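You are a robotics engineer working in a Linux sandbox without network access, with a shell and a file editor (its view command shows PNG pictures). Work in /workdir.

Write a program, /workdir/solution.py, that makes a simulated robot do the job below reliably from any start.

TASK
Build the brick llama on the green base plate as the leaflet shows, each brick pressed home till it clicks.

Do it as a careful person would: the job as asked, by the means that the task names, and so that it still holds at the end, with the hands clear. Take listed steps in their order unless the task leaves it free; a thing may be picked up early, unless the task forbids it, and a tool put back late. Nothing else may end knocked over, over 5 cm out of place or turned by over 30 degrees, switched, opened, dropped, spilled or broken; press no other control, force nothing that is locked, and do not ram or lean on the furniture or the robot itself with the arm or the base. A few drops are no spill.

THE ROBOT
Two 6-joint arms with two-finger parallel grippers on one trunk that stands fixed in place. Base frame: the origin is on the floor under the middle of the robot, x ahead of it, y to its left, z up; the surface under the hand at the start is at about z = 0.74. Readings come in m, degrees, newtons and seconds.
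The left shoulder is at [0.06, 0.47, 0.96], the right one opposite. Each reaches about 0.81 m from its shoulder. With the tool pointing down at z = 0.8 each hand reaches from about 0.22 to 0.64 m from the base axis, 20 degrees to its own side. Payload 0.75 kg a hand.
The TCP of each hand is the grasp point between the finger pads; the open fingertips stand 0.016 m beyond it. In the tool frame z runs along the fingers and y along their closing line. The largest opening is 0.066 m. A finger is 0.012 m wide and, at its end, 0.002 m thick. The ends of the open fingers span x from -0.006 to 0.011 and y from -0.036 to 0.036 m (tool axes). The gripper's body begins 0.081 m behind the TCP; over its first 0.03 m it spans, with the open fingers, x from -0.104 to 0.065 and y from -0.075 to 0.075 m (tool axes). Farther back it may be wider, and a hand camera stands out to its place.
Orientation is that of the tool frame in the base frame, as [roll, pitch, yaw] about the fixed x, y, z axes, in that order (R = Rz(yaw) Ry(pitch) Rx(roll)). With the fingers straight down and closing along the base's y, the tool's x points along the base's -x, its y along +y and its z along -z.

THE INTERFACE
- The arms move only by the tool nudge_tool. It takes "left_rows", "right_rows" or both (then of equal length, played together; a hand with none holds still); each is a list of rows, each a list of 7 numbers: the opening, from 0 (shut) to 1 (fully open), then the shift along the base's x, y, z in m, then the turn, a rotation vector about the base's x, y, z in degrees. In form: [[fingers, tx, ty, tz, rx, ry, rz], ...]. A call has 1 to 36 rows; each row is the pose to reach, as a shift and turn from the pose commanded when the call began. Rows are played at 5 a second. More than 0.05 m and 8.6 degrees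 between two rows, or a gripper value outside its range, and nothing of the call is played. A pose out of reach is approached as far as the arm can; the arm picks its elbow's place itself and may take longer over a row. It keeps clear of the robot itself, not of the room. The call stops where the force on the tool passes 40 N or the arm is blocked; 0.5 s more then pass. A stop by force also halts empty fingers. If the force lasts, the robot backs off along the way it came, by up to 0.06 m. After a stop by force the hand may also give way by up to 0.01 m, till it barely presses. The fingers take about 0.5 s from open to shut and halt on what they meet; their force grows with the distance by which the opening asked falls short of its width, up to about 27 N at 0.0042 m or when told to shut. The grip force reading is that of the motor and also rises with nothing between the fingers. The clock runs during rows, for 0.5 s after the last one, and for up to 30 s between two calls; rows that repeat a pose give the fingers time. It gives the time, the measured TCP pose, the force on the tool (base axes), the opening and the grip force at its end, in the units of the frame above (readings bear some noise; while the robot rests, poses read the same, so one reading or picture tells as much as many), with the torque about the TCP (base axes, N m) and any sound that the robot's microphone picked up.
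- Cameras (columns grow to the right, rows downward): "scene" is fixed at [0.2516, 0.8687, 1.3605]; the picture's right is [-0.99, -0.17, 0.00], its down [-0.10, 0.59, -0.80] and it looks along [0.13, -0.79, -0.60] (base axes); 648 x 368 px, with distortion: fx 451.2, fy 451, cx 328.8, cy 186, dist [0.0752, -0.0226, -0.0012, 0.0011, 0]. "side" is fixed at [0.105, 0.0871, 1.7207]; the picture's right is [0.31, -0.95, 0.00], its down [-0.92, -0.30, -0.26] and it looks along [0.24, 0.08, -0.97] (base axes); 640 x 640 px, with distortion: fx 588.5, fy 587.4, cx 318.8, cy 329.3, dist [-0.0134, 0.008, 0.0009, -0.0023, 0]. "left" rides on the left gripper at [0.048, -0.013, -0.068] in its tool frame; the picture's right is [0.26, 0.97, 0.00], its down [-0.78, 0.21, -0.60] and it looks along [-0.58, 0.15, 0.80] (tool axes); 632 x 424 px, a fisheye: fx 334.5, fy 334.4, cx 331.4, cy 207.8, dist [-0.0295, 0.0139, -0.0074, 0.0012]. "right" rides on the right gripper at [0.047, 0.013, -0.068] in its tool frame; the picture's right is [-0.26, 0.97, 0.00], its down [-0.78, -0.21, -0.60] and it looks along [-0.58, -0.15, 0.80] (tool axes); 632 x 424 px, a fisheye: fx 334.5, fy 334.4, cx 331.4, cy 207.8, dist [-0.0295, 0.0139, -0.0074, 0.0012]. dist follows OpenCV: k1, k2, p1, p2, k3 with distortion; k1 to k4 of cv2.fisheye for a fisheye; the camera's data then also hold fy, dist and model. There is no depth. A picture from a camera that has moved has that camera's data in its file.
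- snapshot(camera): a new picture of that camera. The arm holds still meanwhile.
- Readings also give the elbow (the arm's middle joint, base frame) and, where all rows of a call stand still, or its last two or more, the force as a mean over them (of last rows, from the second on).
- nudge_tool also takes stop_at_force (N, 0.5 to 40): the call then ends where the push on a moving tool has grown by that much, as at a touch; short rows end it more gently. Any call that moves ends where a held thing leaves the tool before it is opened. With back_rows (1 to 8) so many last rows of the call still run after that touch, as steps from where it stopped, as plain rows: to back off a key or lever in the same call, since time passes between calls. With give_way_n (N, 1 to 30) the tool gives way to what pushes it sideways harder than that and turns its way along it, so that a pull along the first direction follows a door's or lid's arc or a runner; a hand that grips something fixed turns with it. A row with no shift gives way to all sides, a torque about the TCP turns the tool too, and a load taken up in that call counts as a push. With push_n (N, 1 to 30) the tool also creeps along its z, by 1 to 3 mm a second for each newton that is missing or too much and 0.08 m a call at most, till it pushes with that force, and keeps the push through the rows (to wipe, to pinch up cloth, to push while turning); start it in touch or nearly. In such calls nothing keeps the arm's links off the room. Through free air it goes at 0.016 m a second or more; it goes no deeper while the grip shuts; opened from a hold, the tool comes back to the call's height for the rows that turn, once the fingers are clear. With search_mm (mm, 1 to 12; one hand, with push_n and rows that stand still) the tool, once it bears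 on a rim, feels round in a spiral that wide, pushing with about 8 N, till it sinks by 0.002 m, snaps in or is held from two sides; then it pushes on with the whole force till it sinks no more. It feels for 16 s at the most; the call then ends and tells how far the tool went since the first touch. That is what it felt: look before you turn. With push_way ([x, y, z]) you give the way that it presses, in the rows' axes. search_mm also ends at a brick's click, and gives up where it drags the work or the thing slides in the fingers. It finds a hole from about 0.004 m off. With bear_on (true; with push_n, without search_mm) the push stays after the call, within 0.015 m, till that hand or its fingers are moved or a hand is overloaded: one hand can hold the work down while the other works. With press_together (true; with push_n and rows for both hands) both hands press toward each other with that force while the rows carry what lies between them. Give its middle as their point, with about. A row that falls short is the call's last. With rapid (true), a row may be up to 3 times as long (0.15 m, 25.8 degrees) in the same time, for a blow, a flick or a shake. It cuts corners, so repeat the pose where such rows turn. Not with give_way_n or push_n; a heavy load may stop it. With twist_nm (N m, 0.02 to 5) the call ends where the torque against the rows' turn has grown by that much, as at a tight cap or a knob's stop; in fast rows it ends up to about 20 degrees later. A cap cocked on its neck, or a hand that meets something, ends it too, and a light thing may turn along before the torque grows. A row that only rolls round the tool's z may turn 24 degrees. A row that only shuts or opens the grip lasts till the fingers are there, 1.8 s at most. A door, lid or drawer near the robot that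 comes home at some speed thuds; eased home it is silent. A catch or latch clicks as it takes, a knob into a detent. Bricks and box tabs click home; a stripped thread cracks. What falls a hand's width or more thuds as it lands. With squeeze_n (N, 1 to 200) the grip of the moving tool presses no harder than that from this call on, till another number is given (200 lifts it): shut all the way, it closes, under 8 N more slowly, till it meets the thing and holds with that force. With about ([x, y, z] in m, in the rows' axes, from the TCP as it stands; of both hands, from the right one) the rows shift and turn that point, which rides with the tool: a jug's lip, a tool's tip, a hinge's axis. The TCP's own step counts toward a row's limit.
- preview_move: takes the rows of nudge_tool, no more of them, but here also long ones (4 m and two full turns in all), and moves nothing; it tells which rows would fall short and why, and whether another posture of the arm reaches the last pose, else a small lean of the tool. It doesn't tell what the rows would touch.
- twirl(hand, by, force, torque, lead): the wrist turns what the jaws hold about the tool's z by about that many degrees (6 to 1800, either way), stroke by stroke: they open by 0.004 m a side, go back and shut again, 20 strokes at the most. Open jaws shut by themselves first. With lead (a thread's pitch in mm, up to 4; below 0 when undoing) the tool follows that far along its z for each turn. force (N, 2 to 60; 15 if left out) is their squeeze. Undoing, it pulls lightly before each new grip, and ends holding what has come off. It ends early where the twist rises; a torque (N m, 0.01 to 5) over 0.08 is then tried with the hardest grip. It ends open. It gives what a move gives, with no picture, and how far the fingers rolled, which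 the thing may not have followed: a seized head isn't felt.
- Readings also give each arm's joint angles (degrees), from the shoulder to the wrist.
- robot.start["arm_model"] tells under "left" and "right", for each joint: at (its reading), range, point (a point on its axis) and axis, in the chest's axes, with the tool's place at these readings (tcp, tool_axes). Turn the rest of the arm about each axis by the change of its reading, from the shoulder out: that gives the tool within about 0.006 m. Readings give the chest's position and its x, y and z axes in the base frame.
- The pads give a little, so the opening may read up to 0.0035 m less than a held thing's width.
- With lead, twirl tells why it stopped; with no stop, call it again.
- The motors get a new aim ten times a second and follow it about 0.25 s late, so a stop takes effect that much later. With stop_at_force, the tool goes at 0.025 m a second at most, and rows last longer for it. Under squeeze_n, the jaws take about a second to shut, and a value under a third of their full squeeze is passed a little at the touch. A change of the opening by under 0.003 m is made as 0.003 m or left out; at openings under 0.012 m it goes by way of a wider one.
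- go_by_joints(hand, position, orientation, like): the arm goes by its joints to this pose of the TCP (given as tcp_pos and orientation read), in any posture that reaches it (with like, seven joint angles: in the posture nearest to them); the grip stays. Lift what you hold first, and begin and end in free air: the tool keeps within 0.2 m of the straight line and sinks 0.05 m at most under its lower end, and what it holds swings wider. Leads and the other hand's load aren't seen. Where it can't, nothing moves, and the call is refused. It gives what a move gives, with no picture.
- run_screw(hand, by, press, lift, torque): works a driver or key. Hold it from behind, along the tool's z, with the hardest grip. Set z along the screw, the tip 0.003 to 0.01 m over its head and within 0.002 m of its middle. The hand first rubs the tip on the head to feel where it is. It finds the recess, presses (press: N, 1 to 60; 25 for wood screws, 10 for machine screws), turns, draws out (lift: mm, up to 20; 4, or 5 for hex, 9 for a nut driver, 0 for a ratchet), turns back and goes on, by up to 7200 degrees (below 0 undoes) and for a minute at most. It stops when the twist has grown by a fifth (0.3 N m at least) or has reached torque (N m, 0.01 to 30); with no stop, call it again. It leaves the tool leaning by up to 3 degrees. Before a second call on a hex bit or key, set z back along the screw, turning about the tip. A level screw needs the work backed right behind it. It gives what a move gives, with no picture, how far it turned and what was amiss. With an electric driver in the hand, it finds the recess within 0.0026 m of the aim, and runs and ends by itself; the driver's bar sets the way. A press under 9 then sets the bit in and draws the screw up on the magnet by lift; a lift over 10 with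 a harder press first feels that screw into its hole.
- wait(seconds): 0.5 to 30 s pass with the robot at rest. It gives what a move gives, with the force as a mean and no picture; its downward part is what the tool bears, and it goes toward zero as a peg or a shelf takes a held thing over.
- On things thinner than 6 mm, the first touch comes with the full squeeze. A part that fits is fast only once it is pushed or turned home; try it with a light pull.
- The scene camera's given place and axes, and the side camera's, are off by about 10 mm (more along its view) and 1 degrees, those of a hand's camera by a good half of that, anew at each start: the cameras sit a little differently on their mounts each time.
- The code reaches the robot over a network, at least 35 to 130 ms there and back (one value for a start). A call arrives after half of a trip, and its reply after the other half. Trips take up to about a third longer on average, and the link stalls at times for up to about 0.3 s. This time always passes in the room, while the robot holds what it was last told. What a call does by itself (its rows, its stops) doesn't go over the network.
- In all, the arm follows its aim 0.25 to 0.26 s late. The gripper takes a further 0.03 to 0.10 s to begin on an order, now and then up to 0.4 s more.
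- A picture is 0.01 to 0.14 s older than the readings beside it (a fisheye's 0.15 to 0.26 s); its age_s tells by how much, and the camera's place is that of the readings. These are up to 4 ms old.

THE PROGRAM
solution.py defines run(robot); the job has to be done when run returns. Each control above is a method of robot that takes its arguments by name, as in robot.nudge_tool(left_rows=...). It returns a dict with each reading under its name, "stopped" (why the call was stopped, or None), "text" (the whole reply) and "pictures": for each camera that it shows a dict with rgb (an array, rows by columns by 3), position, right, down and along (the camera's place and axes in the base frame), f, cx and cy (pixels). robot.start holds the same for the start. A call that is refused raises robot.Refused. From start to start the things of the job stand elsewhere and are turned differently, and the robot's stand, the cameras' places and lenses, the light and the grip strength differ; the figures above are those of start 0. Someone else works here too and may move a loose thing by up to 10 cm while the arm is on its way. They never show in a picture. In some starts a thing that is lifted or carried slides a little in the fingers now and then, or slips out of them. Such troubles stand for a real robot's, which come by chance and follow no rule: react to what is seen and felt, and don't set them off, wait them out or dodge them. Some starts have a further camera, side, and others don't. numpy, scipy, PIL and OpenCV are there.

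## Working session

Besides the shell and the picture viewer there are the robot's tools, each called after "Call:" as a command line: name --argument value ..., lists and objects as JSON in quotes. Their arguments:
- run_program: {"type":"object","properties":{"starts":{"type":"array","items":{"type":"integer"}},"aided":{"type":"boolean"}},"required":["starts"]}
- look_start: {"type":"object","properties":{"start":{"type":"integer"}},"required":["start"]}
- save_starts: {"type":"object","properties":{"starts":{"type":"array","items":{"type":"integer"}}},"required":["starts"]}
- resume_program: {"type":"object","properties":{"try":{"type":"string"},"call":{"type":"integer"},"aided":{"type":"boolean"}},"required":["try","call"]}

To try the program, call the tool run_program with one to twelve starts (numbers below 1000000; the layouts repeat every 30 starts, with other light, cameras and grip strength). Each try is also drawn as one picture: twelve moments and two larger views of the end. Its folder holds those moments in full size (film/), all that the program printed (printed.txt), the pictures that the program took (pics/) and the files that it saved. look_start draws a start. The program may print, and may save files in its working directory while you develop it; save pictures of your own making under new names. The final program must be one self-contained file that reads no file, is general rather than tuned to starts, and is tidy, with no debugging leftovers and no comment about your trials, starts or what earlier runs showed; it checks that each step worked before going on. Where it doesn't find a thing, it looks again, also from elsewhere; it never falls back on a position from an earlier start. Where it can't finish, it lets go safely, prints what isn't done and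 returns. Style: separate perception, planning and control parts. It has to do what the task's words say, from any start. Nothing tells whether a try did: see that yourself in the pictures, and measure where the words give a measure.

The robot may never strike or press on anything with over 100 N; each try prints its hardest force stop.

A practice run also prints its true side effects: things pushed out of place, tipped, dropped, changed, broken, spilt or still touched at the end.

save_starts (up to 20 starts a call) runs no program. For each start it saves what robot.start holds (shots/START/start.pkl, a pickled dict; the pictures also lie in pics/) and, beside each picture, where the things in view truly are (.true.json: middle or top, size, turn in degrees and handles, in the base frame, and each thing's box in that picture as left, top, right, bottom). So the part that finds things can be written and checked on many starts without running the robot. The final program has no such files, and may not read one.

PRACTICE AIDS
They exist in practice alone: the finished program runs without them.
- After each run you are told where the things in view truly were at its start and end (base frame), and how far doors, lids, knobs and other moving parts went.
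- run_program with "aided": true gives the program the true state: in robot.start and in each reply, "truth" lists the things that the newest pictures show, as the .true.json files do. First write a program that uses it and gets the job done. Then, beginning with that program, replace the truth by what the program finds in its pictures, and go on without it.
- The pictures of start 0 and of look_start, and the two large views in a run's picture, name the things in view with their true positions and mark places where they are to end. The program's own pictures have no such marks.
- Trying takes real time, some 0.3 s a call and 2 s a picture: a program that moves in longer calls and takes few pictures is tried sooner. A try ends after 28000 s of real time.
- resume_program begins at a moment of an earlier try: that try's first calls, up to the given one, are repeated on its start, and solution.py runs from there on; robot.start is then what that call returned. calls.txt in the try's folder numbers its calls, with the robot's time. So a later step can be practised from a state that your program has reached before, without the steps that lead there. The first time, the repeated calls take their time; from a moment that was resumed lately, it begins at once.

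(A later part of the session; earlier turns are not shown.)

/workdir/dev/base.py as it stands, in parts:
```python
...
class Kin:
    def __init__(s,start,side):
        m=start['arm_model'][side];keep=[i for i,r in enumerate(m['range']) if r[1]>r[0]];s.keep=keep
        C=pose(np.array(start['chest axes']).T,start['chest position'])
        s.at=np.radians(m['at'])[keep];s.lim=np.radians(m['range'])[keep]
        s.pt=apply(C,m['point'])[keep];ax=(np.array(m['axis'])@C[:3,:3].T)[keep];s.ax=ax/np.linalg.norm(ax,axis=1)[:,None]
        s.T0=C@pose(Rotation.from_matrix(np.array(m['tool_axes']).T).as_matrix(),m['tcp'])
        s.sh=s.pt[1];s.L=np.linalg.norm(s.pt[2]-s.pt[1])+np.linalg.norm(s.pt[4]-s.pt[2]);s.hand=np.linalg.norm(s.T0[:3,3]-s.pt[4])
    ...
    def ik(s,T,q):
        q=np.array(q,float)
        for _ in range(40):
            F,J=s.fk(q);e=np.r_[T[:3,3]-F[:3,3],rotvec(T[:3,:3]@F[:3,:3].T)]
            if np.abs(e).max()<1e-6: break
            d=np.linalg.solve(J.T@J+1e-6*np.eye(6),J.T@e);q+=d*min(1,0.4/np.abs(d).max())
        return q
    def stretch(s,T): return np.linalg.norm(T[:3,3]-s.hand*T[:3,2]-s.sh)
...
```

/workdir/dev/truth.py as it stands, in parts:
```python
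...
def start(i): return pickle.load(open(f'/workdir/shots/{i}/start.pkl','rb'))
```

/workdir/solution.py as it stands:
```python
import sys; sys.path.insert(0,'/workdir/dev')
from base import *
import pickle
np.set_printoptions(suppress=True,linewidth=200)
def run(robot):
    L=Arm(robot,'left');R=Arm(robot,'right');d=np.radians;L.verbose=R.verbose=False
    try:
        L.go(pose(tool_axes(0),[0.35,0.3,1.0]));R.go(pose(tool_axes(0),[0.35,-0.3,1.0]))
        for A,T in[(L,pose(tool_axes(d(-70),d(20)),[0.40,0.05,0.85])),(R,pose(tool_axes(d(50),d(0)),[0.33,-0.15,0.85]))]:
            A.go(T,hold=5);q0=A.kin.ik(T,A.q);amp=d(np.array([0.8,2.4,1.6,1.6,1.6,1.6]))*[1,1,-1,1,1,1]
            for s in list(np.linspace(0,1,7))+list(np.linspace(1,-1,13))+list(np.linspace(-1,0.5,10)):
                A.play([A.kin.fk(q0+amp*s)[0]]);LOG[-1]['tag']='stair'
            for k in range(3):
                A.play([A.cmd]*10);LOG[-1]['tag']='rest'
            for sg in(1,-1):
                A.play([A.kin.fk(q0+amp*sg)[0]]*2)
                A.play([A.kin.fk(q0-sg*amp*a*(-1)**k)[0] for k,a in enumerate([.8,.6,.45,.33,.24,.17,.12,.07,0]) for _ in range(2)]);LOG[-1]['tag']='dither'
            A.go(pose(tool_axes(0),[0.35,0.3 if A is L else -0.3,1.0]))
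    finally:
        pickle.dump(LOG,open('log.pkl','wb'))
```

Call:
run_program --starts '[0,1,2]'

```text
start 0: the program ran to its end; ended at 98 s after 80 calls; force stops 0; side effects: none; picture: runs/006_start0/film.png
truly, at the start (base frame, m): green base plate middle [0.509, 0.143, 0.751], turned 171.0 degrees; brown two-by-two brick middle [0.399, 0.068, 0.758], turned -172.0 degrees; brown two-by-two brick middle [0.36, 0.121, 0.758], turned 7.0 degrees; white two-by-two brick middle [0.282, -0.053, 0.758], turned 20.0 degrees; white two-by-two brick middle [0.461, -0.059, 0.758], turned -169.0 degrees; white two-by-six brick middle [0.484, 0.274, 0.758], turned 88.0 degrees; white two-by-two sloped brick middle [0.341, 0.238, 0.758], turned -89.0 degrees; red two-by-two brick middle [0.568, 0.225, 0.758], turned -22.0 degrees; white two-by-three brick middle [0.566, -0.081, 0.758], turned 69.0 degrees; yellow round brick middle [0.287, 0.06, 0.758], turned -114.0 degrees; pink two-by-two brick middle [0.331, 0.294, 0.758], turned 152.0 degrees; white two-by-two brick middle [0.431, 0.406, 0.756], turned 171.0 degrees; beige two-by-three brick middle [0.567, 0.008, 0.758], turned 119.0 degrees; white two-by-two sloped brick middle [0.273, 0.419, 0.752], turned 176.0 degrees; brown one-by-two brick middle [0.413, 0.325, 0.758], turned -163.0 degrees; folded teal t-shirt middle [0.455, -0.24, 0.771], turned -89.0 degrees
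truly, at the end (base frame, m): green base plate middle [0.509, 0.143, 0.751], turned 171.0 degrees; brown two-by-two brick middle [0.399, 0.068, 0.758], turned -172.0 degrees; brown two-by-two brick middle [0.36, 0.121, 0.758], turned 7.0 degrees; white two-by-two brick middle [0.282, -0.053, 0.758], turned 20.0 degrees; white two-by-two brick middle [0.461, -0.059, 0.758], turned -169.0 degrees; white two-by-six brick middle [0.484, 0.274, 0.758], turned 88.0 degrees; white two-by-two sloped brick middle [0.341, 0.238, 0.758], turned -89.0 degrees; red two-by-two brick middle [0.568, 0.225, 0.758], turned -22.0 degrees; white two-by-three brick middle [0.566, -0.081, 0.758], turned 69.0 degrees; yellow round brick middle [0.287, 0.06, 0.758], turned -114.0 degrees; pink two-by-two brick middle [0.331, 0.294, 0.758], turned 152.0 degrees; white two-by-two brick middle [0.431, 0.406, 0.756], turned 171.0 degrees; beige two-by-three brick middle [0.567, 0.008, 0.758], turned 119.0 degrees; white two-by-two sloped brick middle [0.273, 0.419, 0.752], turned 176.0 degrees; brown one-by-two brick middle [0.413, 0.325, 0.758], turned -163.0 degrees; folded teal t-shirt middle [0.455, -0.24, 0.771], turned -89.0 degrees

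start 1: the program ran to its end; ended at 98 s after 80 calls; force stops 0; side effects: none; picture: runs/006_start1/film.png
truly, at the start (base frame, m): green base plate middle [0.501, 0.057, 0.751], turned 96.0 degrees; brown two-by-two brick middle [0.592, 0.072, 0.758], turned -23.0 degrees; brown two-by-two brick middle [0.407, 0.058, 0.758], turned 99.0 degrees; white two-by-two brick middle [0.56, 0.182, 0.758], turned 169.0 degrees; white two-by-two brick middle [0.315, 0.004, 0.758], turned -41.0 degrees; white two-by-six brick middle [0.534, 0.295, 0.758], turned 89.0 degrees; white two-by-two sloped brick middle [0.329, 0.066, 0.758], turned -53.0 degrees; red two-by-two brick middle [0.509, 0.177, 0.758], turned -10.0 degrees; white two-by-three brick middle [0.477, -0.081, 0.758], turned 52.0 degrees; yellow round brick middle [0.556, -0.116, 0.758], turned 177.0 degrees; pink two-by-two brick middle [0.612, 0.268, 0.758], turned 155.0 degrees; white two-by-two brick middle [0.436, 0.178, 0.758], turned -33.0 degrees; beige two-by-three brick middle [0.351, 0.147, 0.758], turned -177.0 degrees; white two-by-two sloped brick middle [0.325, 0.316, 0.758], turned 31.0 degrees; brown one-by-two brick middle [0.3, 0.262, 0.758], turned 174.0 degrees; tennis ball middle [0.432, 0.45, 0.778], turned 103.0 degrees
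truly, at the end (base frame, m): green base plate middle [0.501, 0.057, 0.751], turned 96.0 degrees; brown two-by-two brick middle [0.592, 0.072, 0.758], turned -23.0 degrees; brown two-by-two brick middle [0.407, 0.058, 0.758], turned 99.0 degrees; white two-by-two brick middle [0.56, 0.182, 0.758], turned 169.0 degrees; white two-by-two brick middle [0.315, 0.004, 0.758], turned -41.0 degrees; white two-by-six brick middle [0.534, 0.295, 0.758], turned 89.0 degrees; white two-by-two sloped brick middle [0.329, 0.066, 0.758], turned -53.0 degrees; red two-by-two brick middle [0.509, 0.177, 0.758], turned -10.0 degrees; white two-by-three brick middle [0.477, -0.081, 0.758], turned 52.0 degrees; yellow round brick middle [0.556, -0.116, 0.758], turned 177.0 degrees; pink two-by-two brick middle [0.612, 0.268, 0.758], turned 155.0 degrees; white two-by-two brick middle [0.436, 0.178, 0.758], turned -33.0 degrees; beige two-by-three brick middle [0.351, 0.147, 0.758], turned -177.0 degrees; white two-by-two sloped brick middle [0.325, 0.316, 0.758], turned 31.0 degrees; brown one-by-two brick middle [0.3, 0.262, 0.758], turned 174.0 degrees; folded teal t-shirt middle [0.455, -0.29, 0.771], turned -89.0 degrees

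start 2: the program ran to its end; ended at 103 s after 80 calls; force stops 0; side effects: none; picture: runs/006_start2/film.png
truly, at the start (base frame, m): green base plate middle [0.513, -0.009, 0.751], turned -122.0 degrees; brown two-by-two brick middle [0.302, -0.001, 0.758], turned 100.0 degrees; brown two-by-two brick middle [0.322, -0.076, 0.758], turned -147.0 degrees; white two-by-two brick middle [0.353, 0.022, 0.758], turned 7.0 degrees; white two-by-two brick middle [0.386, -0.117, 0.758], turned 88.0 degrees; white two-by-six brick middle [0.478, 0.224, 0.758], turned 163.0 degrees; white two-by-two sloped brick middle [0.48, 0.118, 0.758], turned 160.0 degrees; red two-by-two brick middle [0.292, 0.126, 0.758], turned -71.0 degrees; white two-by-three brick middle [0.482, -0.155, 0.758], turned 16.0 degrees; yellow round brick middle [0.409, 0.088, 0.758], turned 8.0 degrees; pink two-by-two brick middle [0.349, 0.232, 0.758], turned 94.0 degrees; white two-by-two brick middle [0.587, 0.116, 0.758], turned 133.0 degrees; beige two-by-three brick middle [0.383, -0.056, 0.758], turned -74.0 degrees; white two-by-two sloped brick middle [0.407, 0.04, 0.758], turned -174.0 degrees; brown one-by-two brick middle [0.284, 0.269, 0.752], turned 156.0 degrees; folded teal t-shirt middle [0.455, -0.39, 0.771], turned -89.0 degrees
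truly, at the end (base frame, m): green base plate middle [0.513, -0.009, 0.751], turned -122.0 degrees; brown two-by-two brick middle [0.302, -0.001, 0.758], turned 100.0 degrees; brown two-by-two brick middle [0.322, -0.076, 0.758], turned -147.0 degrees; white two-by-two brick middle [0.353, 0.022, 0.758], turned 7.0 degrees; white two-by-two brick middle [0.386, -0.117, 0.758], turned 88.0 degrees; white two-by-six brick middle [0.478, 0.224, 0.758], turned 163.0 degrees; white two-by-two sloped brick middle [0.48, 0.118, 0.758], turned 160.0 degrees; red two-by-two brick middle [0.292, 0.126, 0.758], turned -71.0 degrees; white two-by-three brick middle [0.482, -0.155, 0.758], turned 16.0 degrees; yellow round brick middle [0.409, 0.088, 0.758], turned 8.0 degrees; pink two-by-two brick middle [0.349, 0.232, 0.758], turned 94.0 degrees; white two-by-two brick middle [0.587, 0.116, 0.758], turned 133.0 degrees; beige two-by-three brick middle [0.383, -0.056, 0.758], turned -74.0 degrees; white two-by-two sloped brick middle [0.407, 0.04, 0.758], turned -174.0 degrees; brown one-by-two brick middle [0.284, 0.269, 0.752], turned 156.0 degrees; tennis ball middle [0.463, 0.37, 0.778], turned 98.0 degrees
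```

```bash
cd /workdir; cat > dev/plot.py <<'E'
import numpy as np,cv2
COL=[(200,0,0),(0,0,220),(0,150,0),(0,140,200),(160,0,160),(90,90,90)]
def plot(series,title='',w=400,h=300):
    im=np.full((h,w,3),255,np.uint8);X=np.concatenate([s[0] for s in series]);Y=np.concatenate([s[1] for s in series]);x0,x1,y0,y1=X.min(),X.max()+1e-9,Y.min(),Y.max()+1e-9
    f=lambda x,y:(int(45+(x-x0)/(x1-x0)*(w-55)),int(h-20-(y-y0)/(y1-y0)*(h-40)))
    for v in np.linspace(y0,y1,5): cv2.line(im,f(x0,v),f(x1,v),(225,)*3);cv2.putText(im,'%.2f'%v,(0,f(x0,v)[1]+4),0,0.38,0)
    for v in np.linspace(x0,x1,5): cv2.line(im,f(v,y0),f(v,y1),(225,)*3);cv2.putText(im,'%.1f'%v,(f(v,y0)[0]-18,h-5),0,0.38,0)
    for k,(x,y) in enumerate(series):
        p=[f(a,b) for a,b in zip(x,y)];cv2.polylines(im,[np.array(p)],False,COL[k%6],1,cv2.LINE_AA)
        for a in p: cv2.circle(im,a,2,COL[k%6],-1)
    cv2.putText(im,title,(50,13),0,0.45,0);return im
E
python3 - <<'E'
import sys,pickle,glob; sys.path.insert(0,'/workdir/dev')
from base import *; from truth import *; from plot import *
np.set_printoptions(suppress=True,linewidth=200,precision=2)
runs=sorted(glob.glob('runs/*_start*'))[-3:];print(runs);rows=[]
for side in('left','right'):
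    S=[[] for _ in range(6)]
    for r in runs:
        k=Kin(start(int(r.split('start')[1])),side);log=[e for e in pickle.load(open(r+'/log.pkl','rb')) if e['side']==side and 'tag' in e]
        qc=np.degrees([k.ik(e['cmd'],e['q']) for e in log]);q=np.degrees([e['q'] for e in log])
        for j in range(6): S[j].append(((qc-qc[0])[:30,j],(qc-q)[:30,j]))
        print(side,'end',(qc-q)[29],'rest',(qc-q)[32],'dither',(qc-q)[33],(qc-q)[34])
    rows.append(np.hstack([plot(S[j],f'{side} J{j+1} lag vs cmd',316,300) for j in range(6)]))
cv2.imwrite('v/a.png',np.vstack(rows))
E
```

```text
['runs/006_start0', 'runs/006_start1', 'runs/006_start2']
left end [ 0.4   0.79 -1.36 -1.14  0.21  1.47] rest [ 0.34  0.54 -1.08 -1.35  0.21  1.38] dither [ 0.36 -0.56 -0.91 -1.59 -0.3   1.39] [ 0.31 -0.38 -0.74 -1.42 -0.04  1.37]
left end [ 0.5   0.71 -1.17 -1.19 -0.03  1.2 ] rest [ 0.52  0.63 -1.   -1.58  0.05  1.69] dither [ 0.29 -0.41 -0.68 -1.43 -0.19  1.26] [ 0.36 -0.31 -0.71 -1.58 -0.09  1.43]
left end [ 0.7   0.63 -1.08 -1.72 -0.39  2.14] rest [ 0.6   0.47 -0.87 -1.67 -0.41  2.01] dither [ 0.5  -0.52 -0.54 -1.7  -0.9   1.44] [ 0.54 -0.62 -0.72 -1.53 -0.78  1.78]
right end [ 0.67  1.63 -1.06 -1.21 -0.48  1.44] rest [ 0.6   1.53 -0.79 -1.21 -0.55  1.47] dither [ 0.43  0.29 -0.5  -1.3  -0.81  1.03] [ 0.61  0.69 -0.71 -1.42 -0.51  1.38]
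right end [ 0.78  1.65 -1.1  -1.45 -0.35  1.48] rest [ 0.54  1.47 -0.87 -1.34 -0.5   1.17] dither [ 0.72  0.55 -0.83 -1.53 -0.55  1.45] [ 0.56  0.59 -0.69 -1.3  -0.52  1.46]
right end [ 0.57  1.19 -1.03 -0.88  0.24  1.08] rest [ 0.44  1.03 -0.79 -0.88  0.26  1.05] dither [ 0.38 -0.15 -0.32 -0.83 -0.33  0.83] [ 0.44  0.17 -0.35 -1.07 -0.23  1.02]
```

View /workdir/v/a.png

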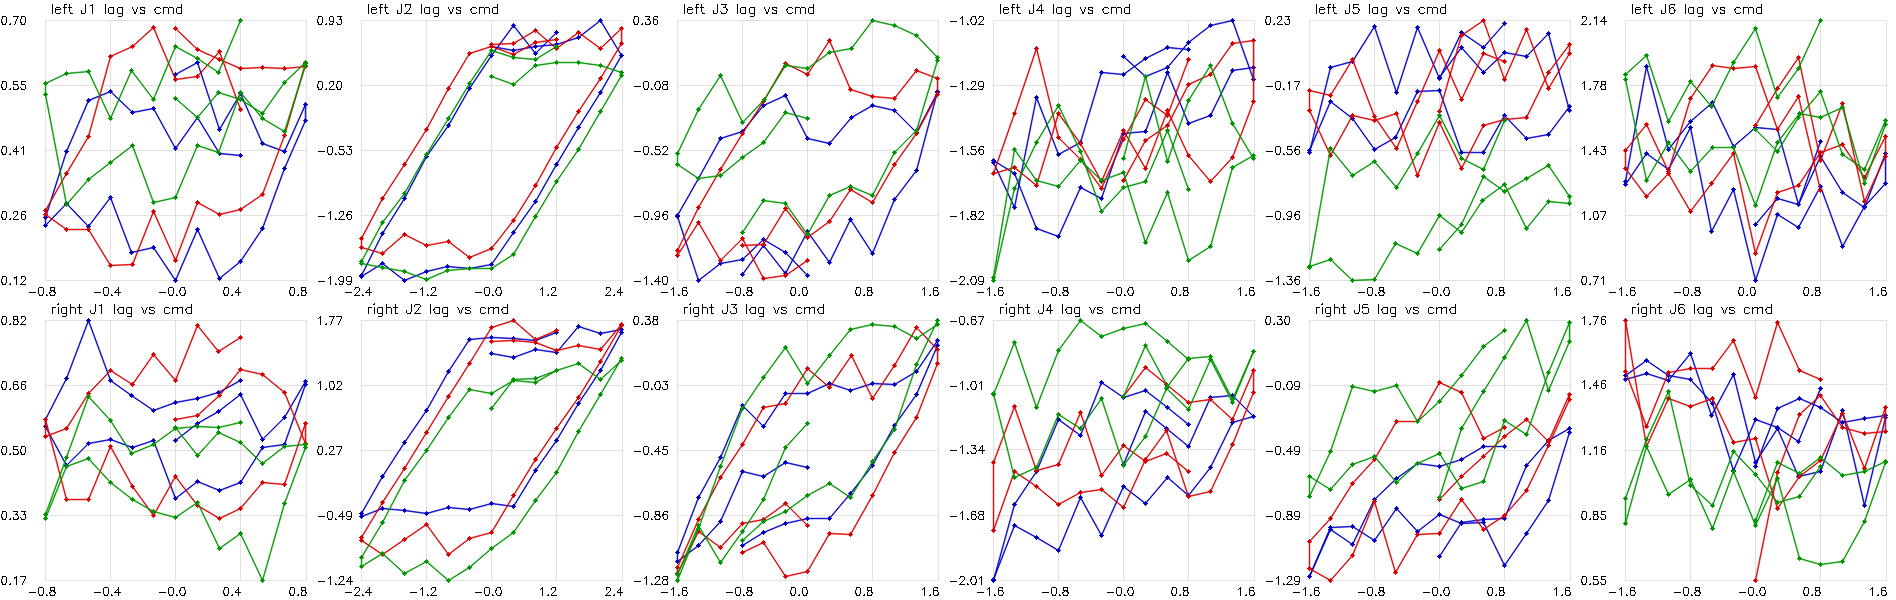

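```bash
cd /workdir
mkdir -p src; cat > src/a_geometry.py <<'E'
"""Builds the brick llama of the leaflet on the green base plate.

The file has five parts: geometry, the kit, perception, planning and control.
Poses are 4x4 matrices; lengths are in metres and angles in radians.
"""
import itertools
from dataclasses import dataclass, field

import cv2
import numpy as np
from scipy.optimize import least_squares
from scipy.spatial import ConvexHull
from scipy.spatial.transform import Rotation

# =============================================================================
# Geometry
# =============================================================================

MM = 0.001
DEG = np.pi / 180
UP = np.array([0.0, 0.0, 1.0])


def rot(vector):
    return cv2.Rodrigues(np.asarray(vector, float))[0]


def rotvec(matrix):
    return Rotation.from_matrix(matrix[:3, :3]).as_rotvec()


def pose(position=(0, 0, 0), turn=(0, 0, 0)):
    """A pose from a position and a rotation vector or matrix."""
    result = np.eye(4)
    result[:3, :3] = turn if np.ndim(turn) == 2 else rot(turn)
    result[:3, 3] = position
    return result


def flat_pose(x, y, z, yaw):
    return pose((x, y, z), (0, 0, yaw))


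def inv(a):
    return pose(-a[:3, :3].T @ a[:3, 3], a[:3, :3].T)


def apply(a, points):
    """Points moved by a pose, or by each of a stack of poses."""
    moved = np.asarray(points) @ np.swapaxes(a[..., :3, :3], -1, -2)
    return moved + (a[:3, 3] if a.ndim == 2 else a[:, None, :3, 3])


def shifted(a, shift):
    return pose(a[:3, 3] + shift, a[:3, :3])


def raised(a, height):
    return shifted(a, height * UP)


def difference(a, b):
    """Shift and turn, in the axes of a, that lead from a to b."""
    step = inv(a) @ b
    return np.r_[step[:3, 3], rotvec(step)]


def between(a, b, share):
    turn = rot(share * rotvec(b[:3, :3] @ a[:3, :3].T))
    return pose(a[:3, 3] + share * (b[:3, 3] - a[:3, 3]), turn @ a[:3, :3])


def yaw_of(a):
    return np.arctan2(a[1, 0], a[0, 0])


def tilt_of(a):
    return np.arccos(np.clip(a[2, 2], -1, 1))


def wrap(angle):
    return (angle + np.pi) % (2 * np.pi) - np.pi


def norm(vectors):
    return np.linalg.norm(vectors, axis=-1)


def unit(vectors):
    return vectors / (norm(vectors)[..., None] + 1e-12)


def grid(*axes):
    return np.stack(np.meshgrid(*axes, indexing="ij"), -1).reshape(-1, len(axes))


def hull_planes(corners):
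    """The faces of a convex solid as rows (normal, offset), negative inside."""
    return np.unique(ConvexHull(corners).equations.round(7), axis=0)


def tool_axes(heading, lean):
    """The tool with its fingers down, leaning their tips toward the heading."""
    return rot((0, 0, heading)) @ rot((0, -lean, 0)) @ np.diag([-1.0, 1.0, -1.0])


class Kinematics:
    """An arm as waist, shoulder, elbow and a roll-pitch-roll wrist."""

    FLANGE = np.array([[0.0, 0.0, 1.0], [0.0, 1.0, 0.0], [-1.0, 0.0, 0.0]]) @ np.diag([1.0, 1.0, 1.0])

    def __init__(self, start, side):
        model = start["arm_model"][side]
        chest = pose(start["chest position"], np.array(start["chest axes"]).T)
        real = [i for i, (low, high) in enumerate(model["range"]) if high > low]
        points = apply(chest, model["point"])[real]
        tool = chest @ pose(model["tcp"], rotvec(np.array(model["tool_axes"]).T))
        self.shoulder = points[1]
        self.upper = norm(points[2] - points[1])
        self.fore = norm(points[4] - points[2])
        self.hand = norm(tool[:3, 3] - points[4])
        self.length = self.upper + self.fore
        angles = self.angles(tool)
        axes = (np.array(model["axis"]) @ chest[:3, :3].T)[real]
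        signs = np.sign((self.jacobian(angles)[3:].T * axes).sum(1))
        room = (np.array(model["range"]) - np.array(model["at"])[:, None])[real] * DEG
        self.limits = np.sort(angles[:, None] + signs[:, None] * room, axis=1)

    def wrist(self, tool):
        return tool[:3, 3] - self.hand * tool[:3, 2]

    def slack(self, tool):
        """How much farther the arm could stretch."""
        return self.length - norm(self.wrist(tool) - self.shoulder)

    def angles(self, tool):
        to = self.wrist(tool) - self.shoulder
        a, b = self.upper, self.fore
        bend = np.arccos(np.clip((to @ to - a * a - b * b) / (2 * a * b), -1, 1))
        waist = np.arctan2(to[1], to[0])
        lift = -np.arctan2(to[2], np.hypot(to[0], to[1])) - np.arctan2(b * np.sin(bend), a + b * np.cos(bend))
        w = (rot((0, 0, waist)) @ rot((0, lift + bend, 0))).T @ tool[:3, :3] @ self.FLANGE.T
        return np.array([waist, lift, bend, np.arctan2(w[1, 0], -w[2, 0]),
                         np.arccos(np.clip(w[0, 0], -1, 1)), np.arctan2(w[0, 1], w[0, 2])])

    def tool(self, angles):
        upper = rot((0, 0, angles[0])) @ rot((0, angles[1], 0))
        fore = upper @ rot((0, angles[2], 0))
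        hand = fore @ rot((angles[3], 0, 0)) @ rot((0, angles[4], 0)) @ rot((angles[5], 0, 0))
        place = self.shoulder + self.upper * upper[:, 0] + self.fore * fore[:, 0] + self.hand * hand[:, 0]
        return pose(place, hand @ self.FLANGE)

    def jacobian(self, angles):
        here = self.tool(angles)
        columns = [self.tool(angles + 1e-5 * step) for step in np.eye(6)]
        return np.array([np.r_[(c - here)[:3, 3], rotvec(c[:3, :3] @ here[:3, :3].T)] for c in columns]).T / 1e-5

    def reaches(self, tool, slack):
        if self.slack(tool) < slack:
            return False
        angles = self.angles(tool)
        margin = np.minimum(angles - self.limits[:, 0], self.limits[:, 1] - angles)
        return margin.min() > 8 * DEG and angles[4] > 12 * DEG
E
sed -i 's/ @ np.diag(\[1.0, 1.0, 1.0\])//' src/a_geometry.py
python3 - <<'E'
import sys; sys.path[:0]=['/workdir/src','/workdir/dev']
from a_geometry import *; from truth import *
np.set_printoptions(suppress=True,precision=2,linewidth=200)
s=start(0)
for side in('left','right'):
    k=Kinematics(s,side);T=pose(s[side+'_tcp_pos'],Rotation.from_euler('xyz',s[side+'_orientation'],degrees=True).as_matrix())
    q=k.angles(T);print(q/DEG,s[side+'_joint angles'],np.abs(k.tool(q)-T).max(),(k.limits/DEG).T)
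E
```

```text
[-39.92 -74.31  71.62   0.04  93.11 -39.82] [39.9, 4.5, 0.0, 82.9, 0.0, 93.1, 39.8] 3.3306690738754696e-16 [[-175.01 -182.78   -9.21 -174.98 -105.04 -175.05]
 [ 174.99   -8.78  166.79  175.02  125.96  174.95]]
[ 55.81 -42.47  33.67   0.02  99.66  55.71] [55.8, 36.4, 0.0, 44.9, 0.1, 99.7, 55.7] 3.3306690738754696e-16 [[-174.99 -182.77   -9.22 -175.04 -105.03 -174.96]
 [ 175.01   -8.77  166.78  174.96  125.97  175.04]]
```

```bash
cd /workdir; ls -la . dev src runs; cat src/a_geometry.py
```

```text
.:
total 44
drwxr-xr-x  9 agent agent 4096 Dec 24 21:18 .
drwxr-xr-x 22 root  root  4096 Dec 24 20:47 ..
drwxr-xr-x  3 agent agent 4096 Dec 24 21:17 dev
drwxr-xr-x  2 agent agent 4096 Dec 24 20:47 pics
drwxr-xr-x  8 agent agent 4096 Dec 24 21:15 runs
drwxr-xr-x 32 agent agent 4096 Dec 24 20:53 shots
-rw-r--r--  1 agent agent 1182 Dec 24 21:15 solution.py
drwxr-xr-x  2 agent agent 4096 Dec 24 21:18 src
drwxr-xr-x  3 agent agent 4096 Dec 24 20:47 start0
drwxr-xr-x  2 agent agent 4096 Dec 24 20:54 v

dev:
total 37912
drwxr-xr-x 3 agent agent     4096 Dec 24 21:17 .
drwxr-xr-x 9 agent agent     4096 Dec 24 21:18 ..
drwxr-xr-x 2 agent agent     4096 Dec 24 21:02 __pycache__
-rw-r--r-- 1 agent agent     5487 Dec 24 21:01 base.py
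-rw-r--r-- 1 agent agent 38762880 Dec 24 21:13 cal.pkl
-rw-r--r-- 1 agent agent     1716 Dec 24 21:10 cal1.py
-rw-r--r-- 1 agent agent     1803 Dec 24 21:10 cal2.py
-rw-r--r-- 1 agent agent     2129 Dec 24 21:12 fing.py
-rw-r--r-- 1 agent agent     3229 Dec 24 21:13 fing2.py
-rw-r--r-- 1 agent agent      578 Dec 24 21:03 joints.py
-rw-r--r-- 1 agent agent      880 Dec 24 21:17 plot.py
-rw-r--r-- 1 agent agent      327 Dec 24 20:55 truth.py
-rw-r--r-- 1 agent agent     5840 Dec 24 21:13 vis.py

runs:
total 32
drwxr-xr-x 8 agent agent 4096 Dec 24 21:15 .
drwxr-xr-x 9 agent agent 4096 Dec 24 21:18 ..
drwxr-xr-x 4 agent agent 4096 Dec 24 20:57 003_start0
drwxr-xr-x 4 agent agent 4096 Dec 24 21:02 004_start0
drwxr-xr-x 4 agent agent 4096 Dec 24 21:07 005_start0
drwxr-xr-x 4 agent agent 4096 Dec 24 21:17 006_start0
drwxr-xr-x 4 agent agent 4096 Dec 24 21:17 006_start1
drwxr-xr-x 4 agent agent 4096 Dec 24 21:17 006_start2

src:
total 16
drwxr-xr-x 2 agent agent 4096 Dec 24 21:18 .
drwxr-xr-x 9 agent agent 4096 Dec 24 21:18 ..
-rw-r--r-- 1 agent agent 5547 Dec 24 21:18 a_geometry.py
"""Builds the brick llama of the leaflet on the green base plate.

The file has five parts: geometry, the kit, perception, planning and control.
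Poses are 4x4 matrices; lengths are in metres and angles in radians.
"""
import itertools
from dataclasses import dataclass, field

import cv2
import numpy as np
from scipy.optimize import least_squares
from scipy.spatial import ConvexHull
from scipy.spatial.transform import Rotation

# =============================================================================
# Geometry
# =============================================================================

MM = 0.001
DEG = np.pi / 180
UP = np.array([0.0, 0.0, 1.0])


def rot(vector):
    return cv2.Rodrigues(np.asarray(vector, float))[0]


def rotvec(matrix):
    return Rotation.from_matrix(matrix[:3, :3]).as_rotvec()


def pose(position=(0, 0, 0), turn=(0, 0, 0)):
    """A pose from a position and a rotation vector or matrix."""
    result = np.eye(4)
    result[:3, :3] = turn if np.ndim(turn) == 2 else rot(turn)
    result[:3, 3] = position
    return result


def flat_pose(x, y, z, yaw):
    return pose((x, y, z), (0, 0, yaw))


def inv(a):
    return pose(-a[:3, :3].T @ a[:3, 3], a[:3, :3].T)


def apply(a, points):
    """Points moved by a pose, or by each of a stack of poses."""
    moved = np.asarray(points) @ np.swapaxes(a[..., :3, :3], -1, -2)
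    return moved + (a[:3, 3] if a.ndim == 2 else a[:, None, :3, 3])


def shifted(a, shift):
    return pose(a[:3, 3] + shift, a[:3, :3])


def raised(a, height):
    return shifted(a, height * UP)


def difference(a, b):
    """Shift and turn, in the axes of a, that lead from a to b."""
    step = inv(a) @ b
    return np.r_[step[:3, 3], rotvec(step)]


def between(a, b, share):
    turn = rot(share * rotvec(b[:3, :3] @ a[:3, :3].T))
    return pose(a[:3, 3] + share * (b[:3, 3] - a[:3, 3]), turn @ a[:3, :3])


def yaw_of(a):
    return np.arctan2(a[1, 0], a[0, 0])


def tilt_of(a):
    return np.arccos(np.clip(a[2, 2], -1, 1))


def wrap(angle):
    return (angle + np.pi) % (2 * np.pi) - np.pi


def norm(vectors):
    return np.linalg.norm(vectors, axis=-1)


def unit(vectors):
    return vectors / (norm(vectors)[..., None] + 1e-12)


def grid(*axes):
    return np.stack(np.meshgrid(*axes, indexing="ij"), -1).reshape(-1, len(axes))


def hull_planes(corners):
    """The faces of a convex solid as rows (normal, offset), negative inside."""
    return np.unique(ConvexHull(corners).equations.round(7), axis=0)


def tool_axes(heading, lean):
    """The tool with its fingers down, leaning their tips toward the heading."""
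    return rot((0, 0, heading)) @ rot((0, -lean, 0)) @ np.diag([-1.0, 1.0, -1.0])


class Kinematics:
    """An arm as waist, shoulder, elbow and a roll-pitch-roll wrist."""

    FLANGE = np.array([[0.0, 0.0, 1.0], [0.0, 1.0, 0.0], [-1.0, 0.0, 0.0]])

    def __init__(self, start, side):
        model = start["arm_model"][side]
        chest = pose(start["chest position"], np.array(start["chest axes"]).T)
        real = [i for i, (low, high) in enumerate(model["range"]) if high > low]
        points = apply(chest, model["point"])[real]
        tool = chest @ pose(model["tcp"], rotvec(np.array(model["tool_axes"]).T))
        self.shoulder = points[1]
        self.upper = norm(points[2] - points[1])
        self.fore = norm(points[4] - points[2])
        self.hand = norm(tool[:3, 3] - points[4])
        self.length = self.upper + self.fore
        angles = self.angles(tool)
        axes = (np.array(model["axis"]) @ chest[:3, :3].T)[real]
        signs = np.sign((self.jacobian(angles)[3:].T * axes).sum(1))
        room = (np.array(model["range"]) - np.array(model["at"])[:, None])[real] * DEG
        self.limits = np.sort(angles[:, None] + signs[:, None] * room, axis=1)

    def wrist(self, tool):
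        return tool[:3, 3] - self.hand * tool[:3, 2]

    def slack(self, tool):
        """How much farther the arm could stretch."""
        return self.length - norm(self.wrist(tool) - self.shoulder)

    def angles(self, tool):
        to = self.wrist(tool) - self.shoulder
        a, b = self.upper, self.fore
        bend = np.arccos(np.clip((to @ to - a * a - b * b) / (2 * a * b), -1, 1))
        waist = np.arctan2(to[1], to[0])
        lift = -np.arctan2(to[2], np.hypot(to[0], to[1])) - np.arctan2(b * np.sin(bend), a + b * np.cos(bend))
        w = (rot((0, 0, waist)) @ rot((0, lift + bend, 0))).T @ tool[:3, :3] @ self.FLANGE.T
        return np.array([waist, lift, bend, np.arctan2(w[1, 0], -w[2, 0]),
                         np.arccos(np.clip(w[0, 0], -1, 1)), np.arctan2(w[0, 1], w[0, 2])])

    def tool(self, angles):
        upper = rot((0, 0, angles[0])) @ rot((0, angles[1], 0))
        fore = upper @ rot((0, angles[2], 0))
        hand = fore @ rot((angles[3], 0, 0)) @ rot((0, angles[4], 0)) @ rot((angles[5], 0, 0))
        place = self.shoulder + self.upper * upper[:, 0] + self.fore * fore[:, 0] + self.hand * hand[:, 0]
        return pose(place, hand @ self.FLANGE)

    def jacobian(self, angles):
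        here = self.tool(angles)
        columns = [self.tool(angles + 1e-5 * step) for step in np.eye(6)]
        return np.array([np.r_[(c - here)[:3, 3], rotvec(c[:3, :3] @ here[:3, :3].T)] for c in columns]).T / 1e-5

    def reaches(self, tool, slack):
        if self.slack(tool) < slack:
            return False
        angles = self.angles(tool)
        margin = np.minimum(angles - self.limits[:, 0], self.limits[:, 1] - angles)
        return margin.min() > 8 * DEG and angles[4] > 12 * DEG
```

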